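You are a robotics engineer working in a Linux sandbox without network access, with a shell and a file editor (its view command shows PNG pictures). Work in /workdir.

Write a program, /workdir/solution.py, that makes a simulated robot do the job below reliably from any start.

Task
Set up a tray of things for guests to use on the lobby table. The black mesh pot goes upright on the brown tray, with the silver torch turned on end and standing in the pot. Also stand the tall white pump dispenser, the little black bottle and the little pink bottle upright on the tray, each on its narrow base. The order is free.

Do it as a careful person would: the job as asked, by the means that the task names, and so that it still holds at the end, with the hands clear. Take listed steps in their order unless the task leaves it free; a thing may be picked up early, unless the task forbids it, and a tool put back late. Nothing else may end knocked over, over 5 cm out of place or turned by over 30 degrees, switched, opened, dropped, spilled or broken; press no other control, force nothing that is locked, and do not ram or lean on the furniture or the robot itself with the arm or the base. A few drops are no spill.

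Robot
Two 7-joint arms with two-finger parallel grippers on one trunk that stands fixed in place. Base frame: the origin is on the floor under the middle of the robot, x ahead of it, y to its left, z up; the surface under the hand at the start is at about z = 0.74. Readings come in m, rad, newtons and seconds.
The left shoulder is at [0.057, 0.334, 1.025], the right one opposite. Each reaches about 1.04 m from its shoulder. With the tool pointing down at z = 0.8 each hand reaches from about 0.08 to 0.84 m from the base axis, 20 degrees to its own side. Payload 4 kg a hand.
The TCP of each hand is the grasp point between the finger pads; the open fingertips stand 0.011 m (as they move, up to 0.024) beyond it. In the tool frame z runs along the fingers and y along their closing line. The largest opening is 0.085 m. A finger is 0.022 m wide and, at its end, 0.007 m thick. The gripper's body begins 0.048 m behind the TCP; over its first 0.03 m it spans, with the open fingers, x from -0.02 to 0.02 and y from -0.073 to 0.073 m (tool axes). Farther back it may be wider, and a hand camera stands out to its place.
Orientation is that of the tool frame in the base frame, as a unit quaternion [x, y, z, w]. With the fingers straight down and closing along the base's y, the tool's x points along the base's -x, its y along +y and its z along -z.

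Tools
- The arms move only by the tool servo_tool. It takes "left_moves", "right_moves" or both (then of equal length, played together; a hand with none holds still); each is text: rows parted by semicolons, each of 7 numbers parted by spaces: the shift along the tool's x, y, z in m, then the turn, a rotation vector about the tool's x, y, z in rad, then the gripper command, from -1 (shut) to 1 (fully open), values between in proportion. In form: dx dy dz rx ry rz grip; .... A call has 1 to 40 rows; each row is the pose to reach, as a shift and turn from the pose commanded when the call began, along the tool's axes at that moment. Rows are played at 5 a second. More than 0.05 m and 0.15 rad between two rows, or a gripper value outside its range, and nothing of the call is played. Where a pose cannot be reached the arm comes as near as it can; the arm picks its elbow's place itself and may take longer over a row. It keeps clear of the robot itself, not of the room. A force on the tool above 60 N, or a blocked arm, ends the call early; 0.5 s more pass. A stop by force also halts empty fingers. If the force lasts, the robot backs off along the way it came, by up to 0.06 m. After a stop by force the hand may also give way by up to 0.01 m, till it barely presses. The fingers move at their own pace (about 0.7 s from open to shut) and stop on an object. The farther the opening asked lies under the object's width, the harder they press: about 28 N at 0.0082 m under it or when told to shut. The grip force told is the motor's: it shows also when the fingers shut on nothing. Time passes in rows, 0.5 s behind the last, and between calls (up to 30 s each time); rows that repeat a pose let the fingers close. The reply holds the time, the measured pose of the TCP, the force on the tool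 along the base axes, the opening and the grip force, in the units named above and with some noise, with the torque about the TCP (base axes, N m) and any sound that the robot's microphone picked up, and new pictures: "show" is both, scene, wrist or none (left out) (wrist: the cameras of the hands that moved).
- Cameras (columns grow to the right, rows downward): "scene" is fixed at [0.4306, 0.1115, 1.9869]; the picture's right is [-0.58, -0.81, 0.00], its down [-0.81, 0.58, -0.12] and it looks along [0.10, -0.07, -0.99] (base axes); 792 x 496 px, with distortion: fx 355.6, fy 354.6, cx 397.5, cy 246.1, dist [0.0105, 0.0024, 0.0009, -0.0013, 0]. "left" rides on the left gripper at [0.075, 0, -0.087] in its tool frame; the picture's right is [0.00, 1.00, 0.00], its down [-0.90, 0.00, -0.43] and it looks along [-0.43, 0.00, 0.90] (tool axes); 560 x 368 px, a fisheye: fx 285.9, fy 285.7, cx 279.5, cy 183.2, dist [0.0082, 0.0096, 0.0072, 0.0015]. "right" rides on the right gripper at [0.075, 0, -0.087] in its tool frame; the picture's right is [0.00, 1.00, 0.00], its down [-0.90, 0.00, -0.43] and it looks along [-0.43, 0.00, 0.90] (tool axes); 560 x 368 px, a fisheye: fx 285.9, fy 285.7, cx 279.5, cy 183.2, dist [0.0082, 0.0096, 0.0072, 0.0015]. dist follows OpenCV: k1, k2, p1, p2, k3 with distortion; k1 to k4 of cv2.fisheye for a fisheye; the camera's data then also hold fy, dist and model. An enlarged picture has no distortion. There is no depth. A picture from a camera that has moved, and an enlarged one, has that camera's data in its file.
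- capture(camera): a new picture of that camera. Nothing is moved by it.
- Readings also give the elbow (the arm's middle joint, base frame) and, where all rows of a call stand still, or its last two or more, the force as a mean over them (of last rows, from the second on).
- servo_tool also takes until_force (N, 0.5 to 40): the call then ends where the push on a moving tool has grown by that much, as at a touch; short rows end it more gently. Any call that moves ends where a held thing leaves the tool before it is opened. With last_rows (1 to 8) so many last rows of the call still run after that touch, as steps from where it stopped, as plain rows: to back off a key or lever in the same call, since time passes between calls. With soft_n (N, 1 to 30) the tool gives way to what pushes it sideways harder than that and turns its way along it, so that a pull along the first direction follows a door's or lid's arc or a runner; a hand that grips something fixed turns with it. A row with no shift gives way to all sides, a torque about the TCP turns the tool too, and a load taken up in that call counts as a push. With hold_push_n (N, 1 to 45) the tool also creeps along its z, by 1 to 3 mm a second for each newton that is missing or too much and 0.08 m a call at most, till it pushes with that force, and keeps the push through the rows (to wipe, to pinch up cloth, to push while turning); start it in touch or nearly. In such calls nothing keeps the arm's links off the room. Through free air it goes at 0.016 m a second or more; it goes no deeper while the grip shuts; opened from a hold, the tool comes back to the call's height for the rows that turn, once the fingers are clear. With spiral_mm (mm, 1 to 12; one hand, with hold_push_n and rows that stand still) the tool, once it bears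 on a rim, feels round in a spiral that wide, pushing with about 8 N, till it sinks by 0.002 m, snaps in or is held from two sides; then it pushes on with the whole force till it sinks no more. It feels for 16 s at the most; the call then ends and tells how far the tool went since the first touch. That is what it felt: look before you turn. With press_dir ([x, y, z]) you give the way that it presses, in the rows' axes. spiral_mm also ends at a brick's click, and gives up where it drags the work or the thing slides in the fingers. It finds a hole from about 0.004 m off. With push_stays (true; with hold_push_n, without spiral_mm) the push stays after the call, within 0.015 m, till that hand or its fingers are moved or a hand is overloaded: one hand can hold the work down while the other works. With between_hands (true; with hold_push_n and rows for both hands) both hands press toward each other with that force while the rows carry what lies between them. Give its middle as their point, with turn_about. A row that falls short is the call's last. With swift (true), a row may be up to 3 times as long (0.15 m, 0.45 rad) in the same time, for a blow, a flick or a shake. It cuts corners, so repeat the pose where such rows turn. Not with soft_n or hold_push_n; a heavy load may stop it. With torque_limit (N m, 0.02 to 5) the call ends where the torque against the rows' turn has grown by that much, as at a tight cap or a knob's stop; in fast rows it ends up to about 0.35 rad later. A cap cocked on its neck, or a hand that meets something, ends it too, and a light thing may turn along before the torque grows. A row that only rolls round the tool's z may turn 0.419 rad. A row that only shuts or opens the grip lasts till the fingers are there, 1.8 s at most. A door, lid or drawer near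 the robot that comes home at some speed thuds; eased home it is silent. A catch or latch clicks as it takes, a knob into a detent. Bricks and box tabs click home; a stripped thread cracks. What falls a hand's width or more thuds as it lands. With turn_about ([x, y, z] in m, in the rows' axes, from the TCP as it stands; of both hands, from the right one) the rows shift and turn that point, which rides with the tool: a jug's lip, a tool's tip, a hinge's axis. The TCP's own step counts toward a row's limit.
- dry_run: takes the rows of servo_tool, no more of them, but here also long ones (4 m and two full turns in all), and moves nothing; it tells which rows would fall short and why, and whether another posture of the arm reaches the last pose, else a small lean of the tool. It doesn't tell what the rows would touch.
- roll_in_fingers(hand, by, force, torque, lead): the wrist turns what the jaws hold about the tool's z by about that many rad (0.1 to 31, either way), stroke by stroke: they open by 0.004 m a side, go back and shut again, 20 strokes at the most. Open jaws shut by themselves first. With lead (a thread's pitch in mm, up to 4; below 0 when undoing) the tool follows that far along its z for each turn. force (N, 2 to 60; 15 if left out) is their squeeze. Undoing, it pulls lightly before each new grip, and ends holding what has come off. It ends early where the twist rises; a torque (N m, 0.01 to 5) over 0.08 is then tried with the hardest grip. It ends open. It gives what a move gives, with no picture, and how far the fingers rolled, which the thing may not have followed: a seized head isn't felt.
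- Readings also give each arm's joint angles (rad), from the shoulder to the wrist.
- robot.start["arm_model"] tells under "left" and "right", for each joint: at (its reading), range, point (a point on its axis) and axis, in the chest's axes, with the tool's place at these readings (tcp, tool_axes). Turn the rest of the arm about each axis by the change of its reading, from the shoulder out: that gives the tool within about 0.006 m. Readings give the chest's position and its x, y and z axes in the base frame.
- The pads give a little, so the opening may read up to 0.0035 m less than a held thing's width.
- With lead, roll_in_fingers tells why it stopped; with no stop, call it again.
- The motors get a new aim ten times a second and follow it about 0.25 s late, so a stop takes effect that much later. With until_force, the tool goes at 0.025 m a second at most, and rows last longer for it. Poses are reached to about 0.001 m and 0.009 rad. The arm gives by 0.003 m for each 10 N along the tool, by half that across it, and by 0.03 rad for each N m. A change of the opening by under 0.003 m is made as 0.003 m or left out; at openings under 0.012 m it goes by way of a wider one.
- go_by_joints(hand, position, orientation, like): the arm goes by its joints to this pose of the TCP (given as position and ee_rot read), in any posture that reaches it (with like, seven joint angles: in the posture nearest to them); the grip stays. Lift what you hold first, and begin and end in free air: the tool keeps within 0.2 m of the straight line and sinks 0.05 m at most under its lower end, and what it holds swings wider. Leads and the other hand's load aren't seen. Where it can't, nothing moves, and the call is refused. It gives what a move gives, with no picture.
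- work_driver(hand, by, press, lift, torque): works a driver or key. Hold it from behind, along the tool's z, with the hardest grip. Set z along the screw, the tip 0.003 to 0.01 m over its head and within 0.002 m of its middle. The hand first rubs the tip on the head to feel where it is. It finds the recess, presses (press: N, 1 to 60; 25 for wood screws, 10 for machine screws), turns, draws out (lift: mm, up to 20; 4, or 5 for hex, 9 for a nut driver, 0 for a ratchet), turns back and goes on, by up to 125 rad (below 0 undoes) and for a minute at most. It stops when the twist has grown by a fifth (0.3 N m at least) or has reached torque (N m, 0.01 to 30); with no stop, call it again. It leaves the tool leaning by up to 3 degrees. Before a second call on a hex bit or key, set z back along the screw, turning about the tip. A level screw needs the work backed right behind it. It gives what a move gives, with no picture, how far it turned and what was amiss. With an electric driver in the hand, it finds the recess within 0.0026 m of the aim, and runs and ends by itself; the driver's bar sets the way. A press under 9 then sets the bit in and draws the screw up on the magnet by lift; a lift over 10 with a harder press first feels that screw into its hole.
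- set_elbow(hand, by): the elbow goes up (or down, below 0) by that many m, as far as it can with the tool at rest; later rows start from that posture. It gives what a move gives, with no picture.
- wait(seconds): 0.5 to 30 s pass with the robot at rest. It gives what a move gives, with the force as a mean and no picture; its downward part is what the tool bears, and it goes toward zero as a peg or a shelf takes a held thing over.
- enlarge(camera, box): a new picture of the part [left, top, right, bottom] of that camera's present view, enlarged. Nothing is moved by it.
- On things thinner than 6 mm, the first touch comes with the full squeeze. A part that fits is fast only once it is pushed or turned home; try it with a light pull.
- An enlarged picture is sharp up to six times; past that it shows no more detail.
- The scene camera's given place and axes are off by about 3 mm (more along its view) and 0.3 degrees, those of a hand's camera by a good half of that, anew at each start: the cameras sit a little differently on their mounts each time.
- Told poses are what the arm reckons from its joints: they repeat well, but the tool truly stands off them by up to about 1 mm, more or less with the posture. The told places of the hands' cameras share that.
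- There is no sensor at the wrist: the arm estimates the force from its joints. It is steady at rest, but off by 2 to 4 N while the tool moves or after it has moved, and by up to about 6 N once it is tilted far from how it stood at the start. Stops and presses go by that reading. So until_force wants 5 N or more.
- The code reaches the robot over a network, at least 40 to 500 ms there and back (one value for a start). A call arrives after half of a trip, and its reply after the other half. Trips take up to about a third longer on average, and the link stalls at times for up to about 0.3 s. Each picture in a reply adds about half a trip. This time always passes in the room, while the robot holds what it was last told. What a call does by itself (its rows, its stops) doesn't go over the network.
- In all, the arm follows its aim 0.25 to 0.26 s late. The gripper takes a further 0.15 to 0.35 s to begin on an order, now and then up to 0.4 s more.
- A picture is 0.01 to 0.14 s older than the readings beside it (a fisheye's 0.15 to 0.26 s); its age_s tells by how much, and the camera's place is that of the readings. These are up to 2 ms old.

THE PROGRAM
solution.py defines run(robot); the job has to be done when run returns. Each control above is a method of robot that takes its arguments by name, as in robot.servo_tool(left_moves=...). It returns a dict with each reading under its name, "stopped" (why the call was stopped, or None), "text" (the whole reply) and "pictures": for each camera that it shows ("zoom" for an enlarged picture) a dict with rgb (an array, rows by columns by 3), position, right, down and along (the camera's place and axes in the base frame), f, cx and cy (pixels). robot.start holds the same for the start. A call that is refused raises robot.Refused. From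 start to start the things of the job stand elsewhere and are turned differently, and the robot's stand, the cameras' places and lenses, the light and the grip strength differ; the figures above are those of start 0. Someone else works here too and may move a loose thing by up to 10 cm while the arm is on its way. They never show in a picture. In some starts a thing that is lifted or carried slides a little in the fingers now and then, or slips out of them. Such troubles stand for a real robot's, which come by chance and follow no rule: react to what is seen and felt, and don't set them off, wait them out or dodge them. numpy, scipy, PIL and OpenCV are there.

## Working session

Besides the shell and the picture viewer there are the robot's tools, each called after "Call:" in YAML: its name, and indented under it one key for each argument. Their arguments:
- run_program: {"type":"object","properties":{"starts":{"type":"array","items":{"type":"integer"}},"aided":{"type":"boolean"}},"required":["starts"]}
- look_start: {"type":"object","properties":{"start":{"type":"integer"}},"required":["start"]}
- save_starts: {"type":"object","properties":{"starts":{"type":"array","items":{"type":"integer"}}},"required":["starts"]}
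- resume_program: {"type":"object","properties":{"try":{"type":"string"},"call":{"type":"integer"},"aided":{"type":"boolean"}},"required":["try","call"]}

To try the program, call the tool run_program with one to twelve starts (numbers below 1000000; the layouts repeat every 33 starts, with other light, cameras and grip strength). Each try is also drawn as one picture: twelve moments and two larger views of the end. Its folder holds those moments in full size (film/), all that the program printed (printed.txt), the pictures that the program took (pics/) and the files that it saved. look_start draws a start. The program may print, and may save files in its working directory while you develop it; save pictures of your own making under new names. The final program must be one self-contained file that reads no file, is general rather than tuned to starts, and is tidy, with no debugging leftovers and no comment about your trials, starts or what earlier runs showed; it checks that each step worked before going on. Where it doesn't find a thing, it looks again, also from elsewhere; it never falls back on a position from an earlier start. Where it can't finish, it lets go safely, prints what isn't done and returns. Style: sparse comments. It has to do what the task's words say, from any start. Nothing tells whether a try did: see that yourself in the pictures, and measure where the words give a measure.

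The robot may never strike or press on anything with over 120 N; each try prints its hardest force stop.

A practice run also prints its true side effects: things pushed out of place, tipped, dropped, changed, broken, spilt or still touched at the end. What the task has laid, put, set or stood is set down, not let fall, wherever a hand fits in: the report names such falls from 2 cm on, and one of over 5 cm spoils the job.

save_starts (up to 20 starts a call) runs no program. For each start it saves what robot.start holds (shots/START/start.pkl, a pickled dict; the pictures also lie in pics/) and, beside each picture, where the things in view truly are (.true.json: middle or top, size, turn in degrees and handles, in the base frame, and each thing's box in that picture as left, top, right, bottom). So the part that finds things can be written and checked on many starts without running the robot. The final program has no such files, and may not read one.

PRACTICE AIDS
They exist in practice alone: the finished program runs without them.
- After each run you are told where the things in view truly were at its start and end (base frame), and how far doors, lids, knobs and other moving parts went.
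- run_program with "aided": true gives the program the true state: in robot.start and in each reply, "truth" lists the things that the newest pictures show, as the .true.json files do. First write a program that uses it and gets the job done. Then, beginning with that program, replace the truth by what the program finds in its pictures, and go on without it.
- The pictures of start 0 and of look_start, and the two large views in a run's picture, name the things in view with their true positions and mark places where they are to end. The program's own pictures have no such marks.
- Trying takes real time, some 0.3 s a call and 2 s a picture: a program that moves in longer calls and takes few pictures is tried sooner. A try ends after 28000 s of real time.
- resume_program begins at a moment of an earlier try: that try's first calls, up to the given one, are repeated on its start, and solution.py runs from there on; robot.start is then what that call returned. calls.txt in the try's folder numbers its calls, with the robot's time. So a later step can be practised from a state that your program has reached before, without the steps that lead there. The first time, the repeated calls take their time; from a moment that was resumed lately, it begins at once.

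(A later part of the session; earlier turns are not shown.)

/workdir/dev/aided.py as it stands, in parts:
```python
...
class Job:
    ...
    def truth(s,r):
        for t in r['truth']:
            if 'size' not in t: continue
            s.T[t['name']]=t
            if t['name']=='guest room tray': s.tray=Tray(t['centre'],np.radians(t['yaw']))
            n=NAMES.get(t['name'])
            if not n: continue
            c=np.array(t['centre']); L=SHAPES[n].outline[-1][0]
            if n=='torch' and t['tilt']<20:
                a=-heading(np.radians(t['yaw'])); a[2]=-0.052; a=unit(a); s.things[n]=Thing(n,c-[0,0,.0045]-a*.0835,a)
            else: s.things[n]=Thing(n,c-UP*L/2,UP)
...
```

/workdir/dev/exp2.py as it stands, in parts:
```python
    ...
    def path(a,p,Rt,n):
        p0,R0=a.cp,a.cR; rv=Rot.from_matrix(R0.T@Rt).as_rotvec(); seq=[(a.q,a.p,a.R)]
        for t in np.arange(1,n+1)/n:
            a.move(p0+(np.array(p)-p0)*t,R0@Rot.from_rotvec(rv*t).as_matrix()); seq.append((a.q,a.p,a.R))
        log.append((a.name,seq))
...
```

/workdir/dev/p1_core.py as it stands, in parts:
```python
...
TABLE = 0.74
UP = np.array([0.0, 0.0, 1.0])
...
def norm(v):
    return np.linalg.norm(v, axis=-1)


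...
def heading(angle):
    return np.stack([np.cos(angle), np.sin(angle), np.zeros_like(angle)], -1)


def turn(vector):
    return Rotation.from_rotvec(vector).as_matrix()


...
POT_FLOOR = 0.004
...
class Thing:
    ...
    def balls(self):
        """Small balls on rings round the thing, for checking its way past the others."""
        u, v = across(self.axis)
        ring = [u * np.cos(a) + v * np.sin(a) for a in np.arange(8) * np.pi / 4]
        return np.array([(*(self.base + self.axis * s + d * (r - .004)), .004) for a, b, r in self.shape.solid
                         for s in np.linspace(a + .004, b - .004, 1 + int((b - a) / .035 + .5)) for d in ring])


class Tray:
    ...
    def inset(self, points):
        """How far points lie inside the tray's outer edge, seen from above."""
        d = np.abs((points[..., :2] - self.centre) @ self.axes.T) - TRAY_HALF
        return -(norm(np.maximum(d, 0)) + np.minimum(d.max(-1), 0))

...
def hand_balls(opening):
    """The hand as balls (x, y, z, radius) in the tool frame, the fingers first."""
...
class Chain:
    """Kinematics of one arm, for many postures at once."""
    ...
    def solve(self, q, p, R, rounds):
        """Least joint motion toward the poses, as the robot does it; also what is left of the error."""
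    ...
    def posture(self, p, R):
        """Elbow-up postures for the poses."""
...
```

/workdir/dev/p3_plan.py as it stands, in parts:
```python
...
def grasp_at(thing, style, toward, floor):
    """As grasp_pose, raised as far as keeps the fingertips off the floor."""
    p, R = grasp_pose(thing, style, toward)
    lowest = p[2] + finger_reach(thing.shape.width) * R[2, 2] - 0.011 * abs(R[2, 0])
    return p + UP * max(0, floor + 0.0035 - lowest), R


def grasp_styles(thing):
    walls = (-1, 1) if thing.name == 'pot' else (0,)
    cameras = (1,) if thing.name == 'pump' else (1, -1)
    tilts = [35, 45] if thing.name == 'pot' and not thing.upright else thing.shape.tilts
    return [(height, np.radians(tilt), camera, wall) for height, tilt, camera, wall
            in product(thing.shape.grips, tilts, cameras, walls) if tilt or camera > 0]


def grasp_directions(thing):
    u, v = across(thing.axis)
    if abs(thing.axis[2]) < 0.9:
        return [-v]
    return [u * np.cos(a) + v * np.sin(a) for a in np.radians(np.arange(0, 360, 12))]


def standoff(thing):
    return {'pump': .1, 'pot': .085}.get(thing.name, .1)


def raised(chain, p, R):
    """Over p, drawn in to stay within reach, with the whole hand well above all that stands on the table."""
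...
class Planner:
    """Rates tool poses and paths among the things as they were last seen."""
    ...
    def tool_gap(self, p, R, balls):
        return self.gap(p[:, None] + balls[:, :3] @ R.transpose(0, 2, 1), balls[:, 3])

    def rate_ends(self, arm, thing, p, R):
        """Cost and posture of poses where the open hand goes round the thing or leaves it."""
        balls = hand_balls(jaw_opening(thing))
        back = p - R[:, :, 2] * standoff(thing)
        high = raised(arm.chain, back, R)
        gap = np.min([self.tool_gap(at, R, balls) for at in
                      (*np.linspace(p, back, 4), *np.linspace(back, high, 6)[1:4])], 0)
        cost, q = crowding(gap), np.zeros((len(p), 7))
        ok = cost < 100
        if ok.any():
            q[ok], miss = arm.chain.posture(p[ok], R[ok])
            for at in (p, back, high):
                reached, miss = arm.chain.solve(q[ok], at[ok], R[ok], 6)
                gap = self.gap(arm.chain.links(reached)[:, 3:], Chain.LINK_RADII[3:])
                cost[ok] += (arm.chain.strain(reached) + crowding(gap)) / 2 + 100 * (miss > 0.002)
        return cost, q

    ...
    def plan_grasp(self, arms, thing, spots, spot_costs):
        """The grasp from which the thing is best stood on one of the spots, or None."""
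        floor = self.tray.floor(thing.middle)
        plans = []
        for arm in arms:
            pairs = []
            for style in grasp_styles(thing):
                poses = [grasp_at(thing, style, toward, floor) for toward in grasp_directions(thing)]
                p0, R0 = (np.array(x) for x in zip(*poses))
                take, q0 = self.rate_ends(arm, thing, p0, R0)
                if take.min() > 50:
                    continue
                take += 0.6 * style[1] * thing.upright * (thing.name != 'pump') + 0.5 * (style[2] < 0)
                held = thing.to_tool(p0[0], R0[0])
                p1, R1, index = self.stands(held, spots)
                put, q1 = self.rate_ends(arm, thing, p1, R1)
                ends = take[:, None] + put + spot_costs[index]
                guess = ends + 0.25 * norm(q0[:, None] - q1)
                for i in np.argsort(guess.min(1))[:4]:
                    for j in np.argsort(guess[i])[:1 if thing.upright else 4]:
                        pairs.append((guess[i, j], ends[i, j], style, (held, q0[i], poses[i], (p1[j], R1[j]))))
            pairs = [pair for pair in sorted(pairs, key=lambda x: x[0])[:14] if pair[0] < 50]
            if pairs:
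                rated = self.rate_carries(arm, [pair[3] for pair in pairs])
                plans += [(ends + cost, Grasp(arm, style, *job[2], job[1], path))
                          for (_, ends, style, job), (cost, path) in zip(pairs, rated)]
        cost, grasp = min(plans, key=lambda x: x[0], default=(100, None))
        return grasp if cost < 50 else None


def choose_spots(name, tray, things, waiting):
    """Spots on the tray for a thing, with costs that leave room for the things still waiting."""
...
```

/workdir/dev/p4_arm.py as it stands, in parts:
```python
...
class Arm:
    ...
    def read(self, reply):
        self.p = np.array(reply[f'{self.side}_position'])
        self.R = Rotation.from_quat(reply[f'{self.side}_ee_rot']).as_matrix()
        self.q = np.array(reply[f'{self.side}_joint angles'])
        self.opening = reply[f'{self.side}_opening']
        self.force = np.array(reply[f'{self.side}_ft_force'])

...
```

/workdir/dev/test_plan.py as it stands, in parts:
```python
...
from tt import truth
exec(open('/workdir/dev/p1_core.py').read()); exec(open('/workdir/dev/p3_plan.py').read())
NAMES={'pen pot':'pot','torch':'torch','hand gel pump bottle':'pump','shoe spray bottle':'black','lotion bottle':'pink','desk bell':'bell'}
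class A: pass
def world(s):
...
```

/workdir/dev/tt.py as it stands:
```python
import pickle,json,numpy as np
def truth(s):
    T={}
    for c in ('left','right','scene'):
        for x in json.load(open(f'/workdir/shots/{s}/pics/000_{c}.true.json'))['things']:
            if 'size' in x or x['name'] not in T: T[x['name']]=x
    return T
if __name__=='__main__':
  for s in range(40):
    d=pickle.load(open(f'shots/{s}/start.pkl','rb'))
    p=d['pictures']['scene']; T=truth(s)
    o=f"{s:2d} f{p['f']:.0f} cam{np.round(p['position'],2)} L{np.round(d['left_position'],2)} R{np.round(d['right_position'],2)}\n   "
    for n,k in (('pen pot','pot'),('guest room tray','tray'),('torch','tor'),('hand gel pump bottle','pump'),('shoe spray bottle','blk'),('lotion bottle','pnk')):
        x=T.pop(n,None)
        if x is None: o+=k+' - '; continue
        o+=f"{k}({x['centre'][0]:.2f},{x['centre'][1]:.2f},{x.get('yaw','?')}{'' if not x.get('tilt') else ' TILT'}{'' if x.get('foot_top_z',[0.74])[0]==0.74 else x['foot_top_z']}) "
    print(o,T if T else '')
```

Call:
run_program:
  starts: [3]
  aided: true

```text
start 3: the program ran to its end; ended at 217 s after 142 calls; force stops 0; side effects: none; picture: runs/007_start3/film.png
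truly, at the start (base frame, m): pen pot middle [0.5, 0.293, 0.789], turned 158.0 degrees; guest room tray middle [0.552, 0.044, 0.75], turned -179.0 degrees; torch middle [0.296, -0.002, 0.762], turned 49.0 degrees; hand gel pump bottle middle [0.809, 0.211, 0.825], turned 14.0 degrees; shoe spray bottle middle [0.49, -0.189, 0.787], turned 103.0 degrees; lotion bottle middle [0.329, -0.136, 0.787], turned 60.0 degrees; hand gel pump middle [0.811, 0.202, 0.934], slid to -0.0 (shut 0.0, open 0.014); desk bell middle [0.726, -0.26, 0.771], turned -90.0 degrees
truly, at the end (base frame, m): pen pot middle [0.494, 0.075, 0.793], turned 117.0 degrees; guest room tray middle [0.552, 0.044, 0.75], turned -179.0 degrees; torch middle [0.494, 0.079, 0.83], turned -99.0 degrees; hand gel pump bottle middle [0.647, 0.068, 0.829], turned 13.0 degrees; shoe spray bottle middle [0.542, -0.014, 0.791], turned 103.0 degrees; lotion bottle middle [0.445, -0.015, 0.791], turned 83.0 degrees
truly, parts that move: hand gel pump slides from 0 (shut) to 14 (open) mm: -0 at the start, -0 to -0 on the way, -0 at the end
F [-0.2 -1.6  1.5] 
  down True dz 0.0032 rel [-0.005 -0.037  0.042] tilt 4 yaw 118.0 foot 0.744 op 0.0064 F [-1.4  0.2  0.1] stopped in row 14 (left hand): the force on the tool changed by as much as was asked; the commanded pose now lies on the row's line, as far along as the tool got
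  left [0.494, 0.075, 0.793] 0 [0.744, 0.842]
torch left [0.12 1.4  1.   0.  ]
 shut rel [-0.036 -0.     0.015] tilt 0 yaw 49.0 foot 0.74 op 0.03 F [-1.1 -1.2  1.7] 
  lift True rel [-0.036  0.     0.016] tilt 1 yaw 49.0 foot 0.81 op 0.03 F [-0.9 -0.8 -0.4] 
  via True rel [-0.037  0.001  0.016] tilt 47 yaw 55.0 foot 0.877 op 0.03 F [ 0.1 -1.4 -2.6] 
  over True rel [-0.037  0.001  0.016] tilt 93 yaw -110.0 foot 0.864 op 0.03 F [-1.1 -1.8 -2.2] 
  down True dz -0.0001 rel [-0.037  0.001  0.017] tilt 93 yaw -108.0 foot 0.746 op 0.03 F [ 0.6 -0.8 -0.9] stopped in row 16 (left hand): the force on the tool changed by as much as was asked; the commanded pose now lies on the row's line, as far along as the tool got
  left [0.494, 0.079, 0.83] 93 [0.745, 0.915]
black right [0.06 0.35 1.   0.  ]
 shut rel [-0.003  0.     0.009] tilt 0 yaw 103.0 foot 0.74 op 0.0316 F [0.4 0.1 1.4] 
  lift True rel [-0.003 -0.     0.008] tilt 0 yaw 103.0 foot 0.779 op 0.0316 F [ 0.8 -0.2 -0.6] 
  via True rel [-0.003 -0.     0.009] tilt 0 yaw 103.0 foot 0.779 op 0.0316 F [ 0.8 -0.6  0.1] 
  over True rel [-0.003 -0.     0.009] tilt 0 yaw 103.0 foot 0.779 op 0.0316 F [ 0.5 -0.1 -0.8] 
  down True dz -0.0004 rel [-0.003  0.     0.009] tilt 0 yaw 103.0 foot 0.744 op 0.0316 F [1.2 0.9 1.4] stopped in row 16 (right hand): the force on the tool changed by as much as was asked; the commanded pose now lies on the row's line, as far along as the tool got
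  left [0.542, -0.014, 0.791] 0 [0.744, 0.839]
pink left [0.06 0.35 1.   0.  ]
 shut rel [-0.003  0.001  0.008] tilt 0 yaw 60.0 foot 0.74 op 0.0316 F [ 1.5 -0.6  2.2] 
  lift True rel [-0.004  0.001  0.009] tilt 0 yaw 60.0 foot 0.778 op 0.0316 F [-0.2 -0.2 -0.2] 
  via True rel [-0.003 -0.     0.009] tilt 0 yaw 72.0 foot 0.777 op 0.0316 F [ 0.  -2.1  0.6] 
  over True rel [-0.003  0.001  0.008] tilt 0 yaw 83.0 foot 0.777 op 0.0316 F [ 0.5 -1.6  2. ] 
  down True dz 0.0006 rel [-0.003  0.001  0.009] tilt 0 yaw 83.0 foot 0.744 op 0.0316 F [ 0.5 -2.8  1.4] stopped in row 15 (left hand): the force on the tool changed by as much as was asked; the commanded pose now lies on the row's line, as far along as the tool got
  left [0.445, -0.015, 0.791] 0 [0.744, 0.839]
```

```bash
cd /workdir; head -18 runs/007_start3/printed.txt | cut -c1-150; du -sh runs/007_start3
```

```text
pump right [0.12 1.22 1.   0.  ]
 shut rel [-0.013 -0.     0.005] tilt 0 yaw 14.0 foot 0.74 op 0.0576 F [0.8 0.6 0.6] 
  lift True rel [-0.009 -0.     0.005] tilt 0 yaw 14.0 foot 0.789 op 0.0576 F [ 1.5  2.1 -3.9] 
  via True rel [-0.013  0.     0.005] tilt 0 yaw 14.0 foot 0.794 op 0.0576 F [ 2.3  2.7 -2.7] 
  over True rel [-0.012  0.     0.005] tilt 0 yaw 14.0 foot 0.794 op 0.0576 F [ 2.3  2.9 -3.8] 
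  down False dz -0.0084 rel [-0.013  0.     0.005] tilt 0 yaw 14.0 foot 0.752 op 0.0576 F [ 3.2  2.2 -2.7] 
  left [0.647, 0.068, 0.829] 0 [0.744, 0.915]
pot left [0.09 0.26 1.   1.  ]
 shut rel [-0.008 -0.037  0.04 ] tilt 1 yaw 155.0 foot 0.74 op 0.0064 F [-0.3 -0.8  1.7] 
  lift True rel [-0.008 -0.036  0.041] tilt 1 yaw 155.0 foot 0.776 op 0.0064 F [-0.8 -0.9  0. ] 
  via True rel [-0.008 -0.037  0.041] tilt 1 yaw 137.0 foot 0.776 op 0.0064 F [ 1.7 -0.1 -0.4] 
  over True rel [-0.006 -0.037  0.042] tilt 4 yaw 119.0 foot 0.773 op 0.0064 F [-0.2 -1.6  1.5] 
  down True dz 0.0032 rel [-0.005 -0.037  0.042] tilt 4 yaw 118.0 foot 0.744 op 0.0064 F [-1.4  0.2  0.1] stopped in row 14 (left hand): the force on 
  left [0.494, 0.075, 0.793] 0 [0.744, 0.842]
torch left [0.12 1.4  1.   0.  ]
 shut rel [-0.036 -0.     0.015] tilt 0 yaw 49.0 foot 0.74 op 0.03 F [-1.1 -1.2  1.7] 
  lift True rel [-0.036  0.     0.016] tilt 1 yaw 49.0 foot 0.81 op 0.03 F [-0.9 -0.8 -0.4] 
  via True rel [-0.037  0.001  0.016] tilt 47 yaw 55.0 foot 0.877 op 0.03 F [ 0.1 -1.4 -2.6] 
90M	runs/007_start3
```

View /workdir/runs/007_start3/film.png

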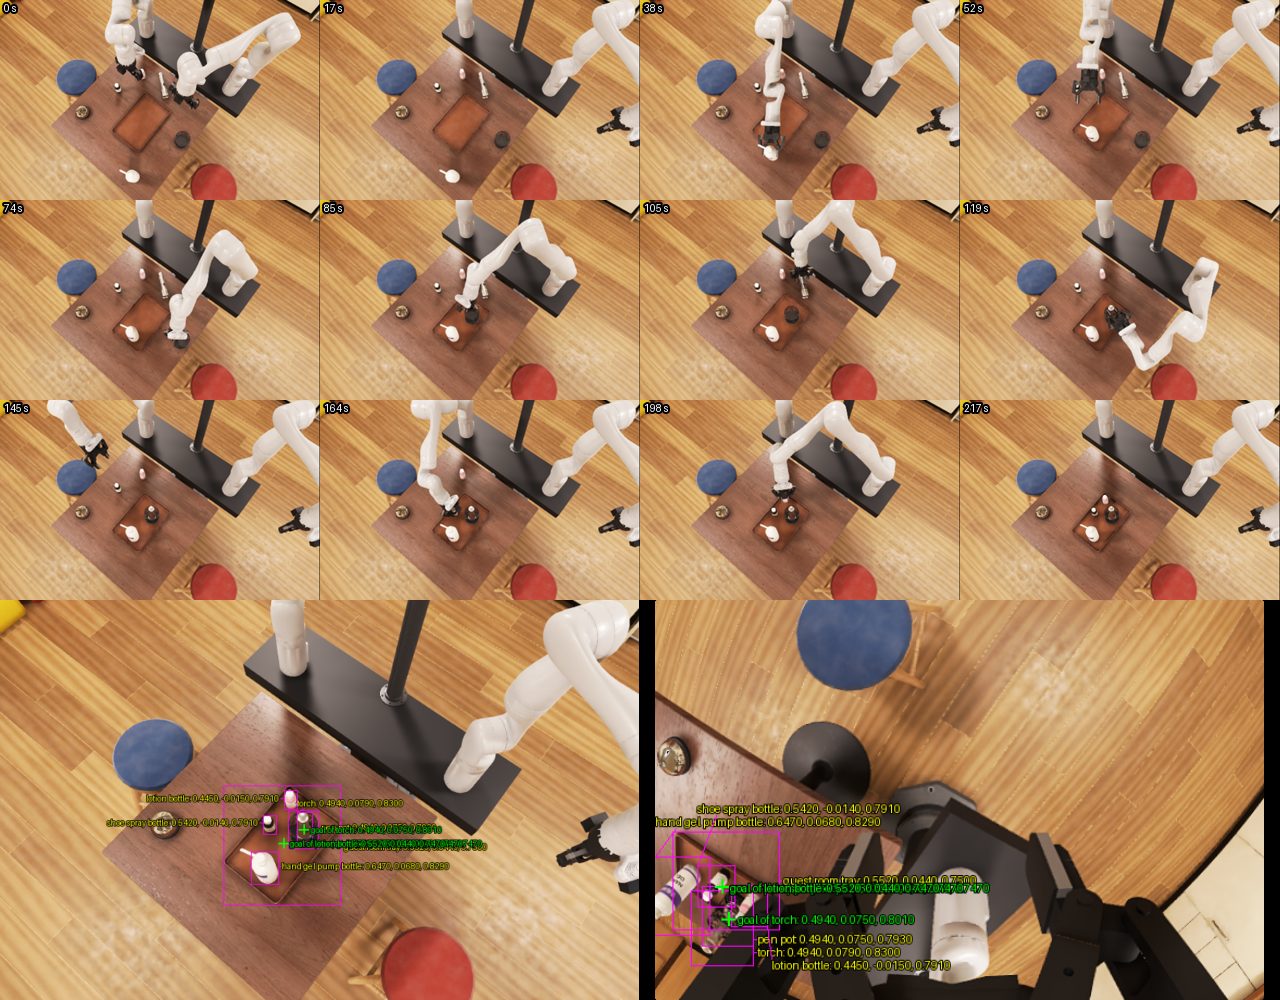

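```bash
cd /workdir; sed -i "s/L=SHAPES\[n\].outline\[-1\]\[0\]/L=0.171 if n=='pump' else SHAPES[n].outline[-1][0]/" dev/aided.py; cat > dev/dbg1.py <<'E'
import sys; sys.path.insert(0,'/workdir/dev')
from test_plan import *
np.set_printoptions(precision=2,suppress=True,linewidth=200)
for s in (9,23):
    st=pickle.load(open(f'/workdir/shots/{s}/start.pkl','rb')); tray,things=world(s); th=things['torch']
    P=Planner(tray,things,'torch'); print(s,th.base,th.axis)
    for n in ('left','right'):
        a=A(); a.side=n; a.chain=Chain(st,n)
        for style in grasp_styles(th):
            p,R=grasp_at(th,style,grasp_directions(th)[0],TABLE); p,R=p[None],R[None]
            c,q=P.rate_ends(a,th,p,R); q,m=a.chain.posture(p,R)
            back=p-R[:,:,2]*.1; high=raised(a.chain,back,R); qh,mh=a.chain.solve(q,high,R,10)
            print(n,np.round(style,2),c,'gap',P.tool_gap(p,R,hand_balls(.062)),q[0],m,qh[0],mh)
E
python3 dev/dbg1.py
```

```text
9 [0.31 0.29 0.76] [-0.64 -0.77 -0.05]
left [0.12 0.61 1.   0.  ] [108.15] gap [-0.02] [1.82 1.05 0.33 2.21 0.48 0.78 0.24] [0.] [1.97 0.3  0.35 1.78 0.49 1.91 0.63] [0.]
left [ 0.12  0.61 -1.    0.  ] [105.14] gap [0.04] [ 1.82  1.05  0.33  2.21  0.48  0.78 -2.9 ] [0.] [ 1.96  0.34  0.34  1.84  0.47  1.81 -2.55] [0.]
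left [0.12 0.87 1.   0.  ] [171.27] gap [0.06] [1.72 0.86 0.36 2.37 0.56 0.54 0.29] [0.] [1.83 0.11 0.27 1.81 0.44 1.81 0.68] [0.]
left [ 0.12  0.87 -1.    0.  ] [171.88] gap [0.06] [ 1.72  0.86  0.36  2.37  0.56  0.54 -2.85] [0.] [ 1.83  0.14  0.27  1.88  0.43  1.72 -2.49] [0.]
left [0.12 1.13 1.   0.  ] [152.26] gap [0.06] [1.56 0.69 0.41 2.51 0.63 0.29 0.43] [0.] [ 1.58 -0.06  0.16  1.87  0.37  1.67  0.83] [0.]
left [ 0.12  1.13 -1.    0.  ] [152.36] gap [0.06] [ 1.56  0.69  0.41  2.51  0.63  0.29 -2.71] [0.] [ 1.58 -0.05  0.17  1.92  0.37  1.61 -2.34] [0.]
left [0.12 1.4  1.   0.  ] [252.19] gap [0.06] [1.23 0.55 0.36 2.53 0.45 0.08 0.9 ] [0.04] [ 1.19 -0.2   0.1   1.92  0.23  1.51  1.15] [0.]
left [ 0.12  1.4  -1.    0.  ] [252.19] gap [0.06] [ 1.24  0.55  0.36  2.53  0.45  0.08 -2.24] [0.04] [ 1.19 -0.2   0.1   1.95  0.23  1.48 -2.  ] [0.]
right [0.12 0.61 1.   0.  ] [108.15] gap [-0.02] [ 2.18  1.25  0.84  2.24 -0.18 -0.72  2.12] [0.] [3.05 0.5  1.92 2.16 0.01 0.23 2.57] [0.06]
right [ 0.12  0.61 -1.    0.  ] [105.14] gap [0.04] [ 2.18  1.25  0.84  2.24 -0.18 -0.72 -1.02] [0.] [ 3.05  0.52  1.79  2.23  0.    0.12 -0.61] [0.]
right [0.12 0.87 1.   0.  ] [179.46] gap [0.06] [ 1.96  0.96  0.7   2.14  0.09 -0.41  2.23] [0.] [2.93 0.14 1.5  1.91 0.45 0.63 2.25] [0.]
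right [ 0.12  0.87 -1.    0.  ] [179.04] gap [0.06] [ 1.96  0.96  0.7   2.14  0.09 -0.41 -0.91] [0.] [ 2.82  0.2   1.44  1.97  0.38  0.53 -0.85] [0.]
right [0.12 1.13 1.   0.  ] [106.39] gap [0.06] [1.63 0.79 0.35 1.95 0.2  0.02 2.39] [0.] [1.71 0.19 0.32 1.6  0.23 0.95 2.51] [0.]
right [ 0.12  1.13 -1.    0.  ] [106.4] gap [0.06] [ 1.63  0.79  0.35  1.95  0.2   0.02 -0.75] [0.] [ 1.72  0.2   0.33  1.65  0.23  0.89 -0.64] [0.]
right [0.12 1.4  1.   0.  ] [0.18] gap [0.06] [1.37 0.8  0.09 1.69 0.08 0.45 2.63] [0.] [1.38 0.39 0.08 1.26 0.07 1.29 2.69] [0.]
right [ 0.12  1.4  -1.    0.  ] [0.] gap [0.06] [ 1.37  0.8   0.09  1.69  0.08  0.45 -0.51] [0.] [ 1.38  0.39  0.08  1.29  0.07  1.26 -0.46] [0.]
23 [0.32 0.15 0.76] [-0.19  0.98 -0.05]
left [0.12 0.61 1.   0.  ] [108.15] gap [-0.02] [-1.19  1.16 -0.48  2.37 -0.77  0.46 -0.1 ] [0.] [-1.4   0.17 -0.43  1.96 -0.61  1.79 -0.71] [0.]
left [ 0.12  0.61 -1.    0.  ] [152.39] gap [0.04] [-1.19  1.16 -0.48  2.37 -0.77  0.46  3.04] [0.] [-1.39  0.23 -0.43  2.03 -0.59  1.68  2.49] [0.]
left [0.12 0.87 1.   0.  ] [101.54] gap [0.06] [-1.11  1.01 -0.64  2.5  -0.91  0.17 -0.21] [0.] [-1.21 -0.02 -0.34  1.95 -0.57  1.71 -0.82] [0.]
left [ 0.12  0.87 -1.    0.  ] [102.56] gap [0.06] [-1.11  1.01 -0.64  2.5  -0.91  0.17  2.94] [0.] [-1.21  0.01 -0.35  2.02 -0.56  1.62  2.36] [0.]
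left [0.12 1.13 1.   0.  ] [252.3] gap [0.06] [-0.9   0.83 -0.73  2.53 -0.81 -0.05 -0.62] [0.02] [-0.92 -0.16 -0.28  1.94 -0.48  1.58 -1.07] [0.]
left [ 0.12  1.13 -1.    0.  ] [252.28] gap [0.06] [-0.9   0.83 -0.73  2.53 -0.81 -0.05  2.52] [0.02] [-0.92 -0.15 -0.29  1.99 -0.48  1.52  2.1 ] [0.]
left [0.12 1.4  1.   0.  ] [252.22] gap [0.06] [-0.36  0.6  -0.42  2.53 -0.4  -0.02 -1.35] [0.02] [-0.41 -0.21 -0.2   1.92 -0.27  1.44 -1.51] [0.]
left [ 0.12  1.4  -1.    0.  ] [252.22] gap [0.06] [-0.36  0.6  -0.42  2.53 -0.4  -0.02  1.79] [0.02] [-0.41 -0.21 -0.2   1.95 -0.27  1.41  1.64] [0.]
right [0.12 0.61 1.   0.  ] [108.15] gap [-0.02] [1.2  2.03 0.47 0.03 0.13 2.04 0.74] [0.36] [1.58 0.91 0.58 0.72 0.26 2.04 0.89] [0.15]
right [ 0.12  0.61 -1.    0.  ] [726.89] gap [0.04] [ 1.2   2.03  0.47  0.03  0.13  2.04 -2.4 ] [0.36] [ 1.58  0.95  0.57  0.75  0.23  2.04 -2.31] [0.13]
right [0.12 0.87 1.   0.  ] [577.65] gap [0.06] [1.23 1.9  0.35 0.03 0.05 2.04 0.6 ] [0.28] [1.51 0.77 0.42 0.79 0.18 2.04 0.72] [0.09]
right [ 0.12  0.87 -1.    0.  ] [577.66] gap [0.06] [ 1.23  1.9   0.35  0.03  0.05  2.04 -2.54] [0.28] [ 1.51  0.81  0.4   0.81  0.16  2.04 -2.46] [0.06]
right [0.12 1.13 1.   0.  ] [460.94] gap [0.06] [ 1.25  1.72  0.25  0.03 -0.01  2.04  0.53] [0.17] [1.42 0.69 0.27 0.82 0.1  2.04 0.62] [0.01]
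right [ 0.12  1.13 -1.    0.  ] [460.92] gap [0.06] [ 1.25  1.72  0.25  0.03 -0.01  2.04 -2.61] [0.17] [ 1.42  0.72  0.27  0.82  0.09  2.03 -2.53] [0.]
right [0.12 1.4  1.   0.  ] [154.56] gap [0.06] [1.26 1.27 0.08 0.56 0.04 1.51 0.53] [0.] [1.29 0.66 0.08 0.81 0.07 1.87 0.56] [0.]
right [ 0.12  1.4  -1.    0.  ] [154.52] gap [0.06] [ 1.26  1.27  0.08  0.56  0.04  1.51 -2.62] [0.] [ 1.29  0.67  0.08  0.81  0.07  1.85 -2.59] [0.]
```

```bash
cd /workdir; python3 - <<'E'
s=open('dev/p3_plan.py').read()
s=s.replace('''            q[ok], miss = arm.chain.posture(p[ok], R[ok])
            for at in (p, back, high):
                reached, miss = arm.chain.solve(q[ok], at[ok], R[ok], 6)
''','''            reached = q[ok] = arm.chain.posture(p[ok], R[ok])[0]
            for at, rounds in ((p, 1), (back, 5), (high, 9)):
                reached, miss = arm.chain.solve(reached, at[ok], R[ok], rounds)
''').replace("[:1 if thing.upright else 4]","[:1 if thing.upright else 8]").replace("key=lambda x: x[0])[:14]","key=lambda x: x[0])[:24]")
s=s.replace("return {'pump': .1, 'pot': .085}.get(thing.name, .1)","return {'pot': .085, 'torch': .08}.get(thing.name, .1)")
open('dev/p3_plan.py','w').write(s)
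E
cat > dev/test_torch.py <<'E'
import sys; sys.path.insert(0,'/workdir/dev')
from test_plan import *
rng=np.random.default_rng(int(sys.argv[1])); bad=0;N=0
for s in list(range(33))*2:
    st=pickle.load(open(f'/workdir/shots/{s}/start.pkl','rb')); arms=[]
    for n in ('left','right'):
        a=A(); a.side=n; a.chain=Chain(st,n); arms.append(a)
    tray,things=world(s); wait=['pump','pot','torch','black','pink']
    for n in ('pump','pot'):
        things[n]=Thing(n,choose_spots(n,tray,things,wait)[0][0],UP); wait.remove(n)
    t=things['torch']
    if N>=33 or int(sys.argv[1]):
      for k in range(100):
        d=heading(rng.uniform(0,6.3))*rng.uniform(.05,.1); u=Thing('torch',t.base+d,turn(UP*rng.normal(0,.3))@t.axis); b=u.balls()
        if b[:,0].min()>0.19 and tray.inset(b).max()<-0.02 and min(norm((b[:,:3]-o.base)[:,:2]).min()-o.radius for o in things.values() if o.name!='torch')>0.02: things['torch']=u; break
    N+=1
    g=Planner(tray,things,'torch').plan_grasp(arms,things['torch'],things['pot'].base[None]+UP*POT_FLOOR,np.zeros(1))
    if g is None: bad+=1; print(N,s,np.round(things['torch'].base,2),np.round(things['torch'].axis,2),np.round(things['pot'].base,2),'tray',round(tray.inset(things['torch'].balls()).max(),3))
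print(bad,N)
E
export OMP_NUM_THREADS=1 OPENBLAS_NUM_THREADS=1; (python3 dev/test_torch.py 0 > dev/o1.txt 2>&1 & python3 dev/test_torch.py 1 > dev/o2.txt 2>&1; wait); cat dev/o1.txt dev/o2.txt; cat dev/p1_core.py dev/p3_plan.py dev/p4_arm.py dev/aided.py > solution.py
```

```text
10 9 [0.31 0.29 0.76] [-0.64 -0.77 -0.05] [0.53 0.24 0.74] tray -0.077
24 23 [0.32 0.15 0.76] [-0.19  0.98 -0.05] [0.59 0.2  0.74] tray -0.116
36 2 [0.49 0.24 0.76] [-0.33 -0.94 -0.05] [0.62 0.06 0.74] tray -0.02
43 9 [0.33 0.23 0.76] [-0.78 -0.62 -0.05] [0.53 0.24 0.74] tray -0.057
4 66
6 5 [0.52 0.24 0.76] [-0.22 -0.97 -0.05] [0.64 0.12 0.74] tray -0.023
43 9 [0.35 0.33 0.76] [-0.79 -0.61 -0.05] [0.53 0.24 0.74] tray -0.042
57 23 [0.3  0.21 0.76] [-0.44  0.9  -0.05] [0.59 0.2  0.74] tray -0.153
3 66
```

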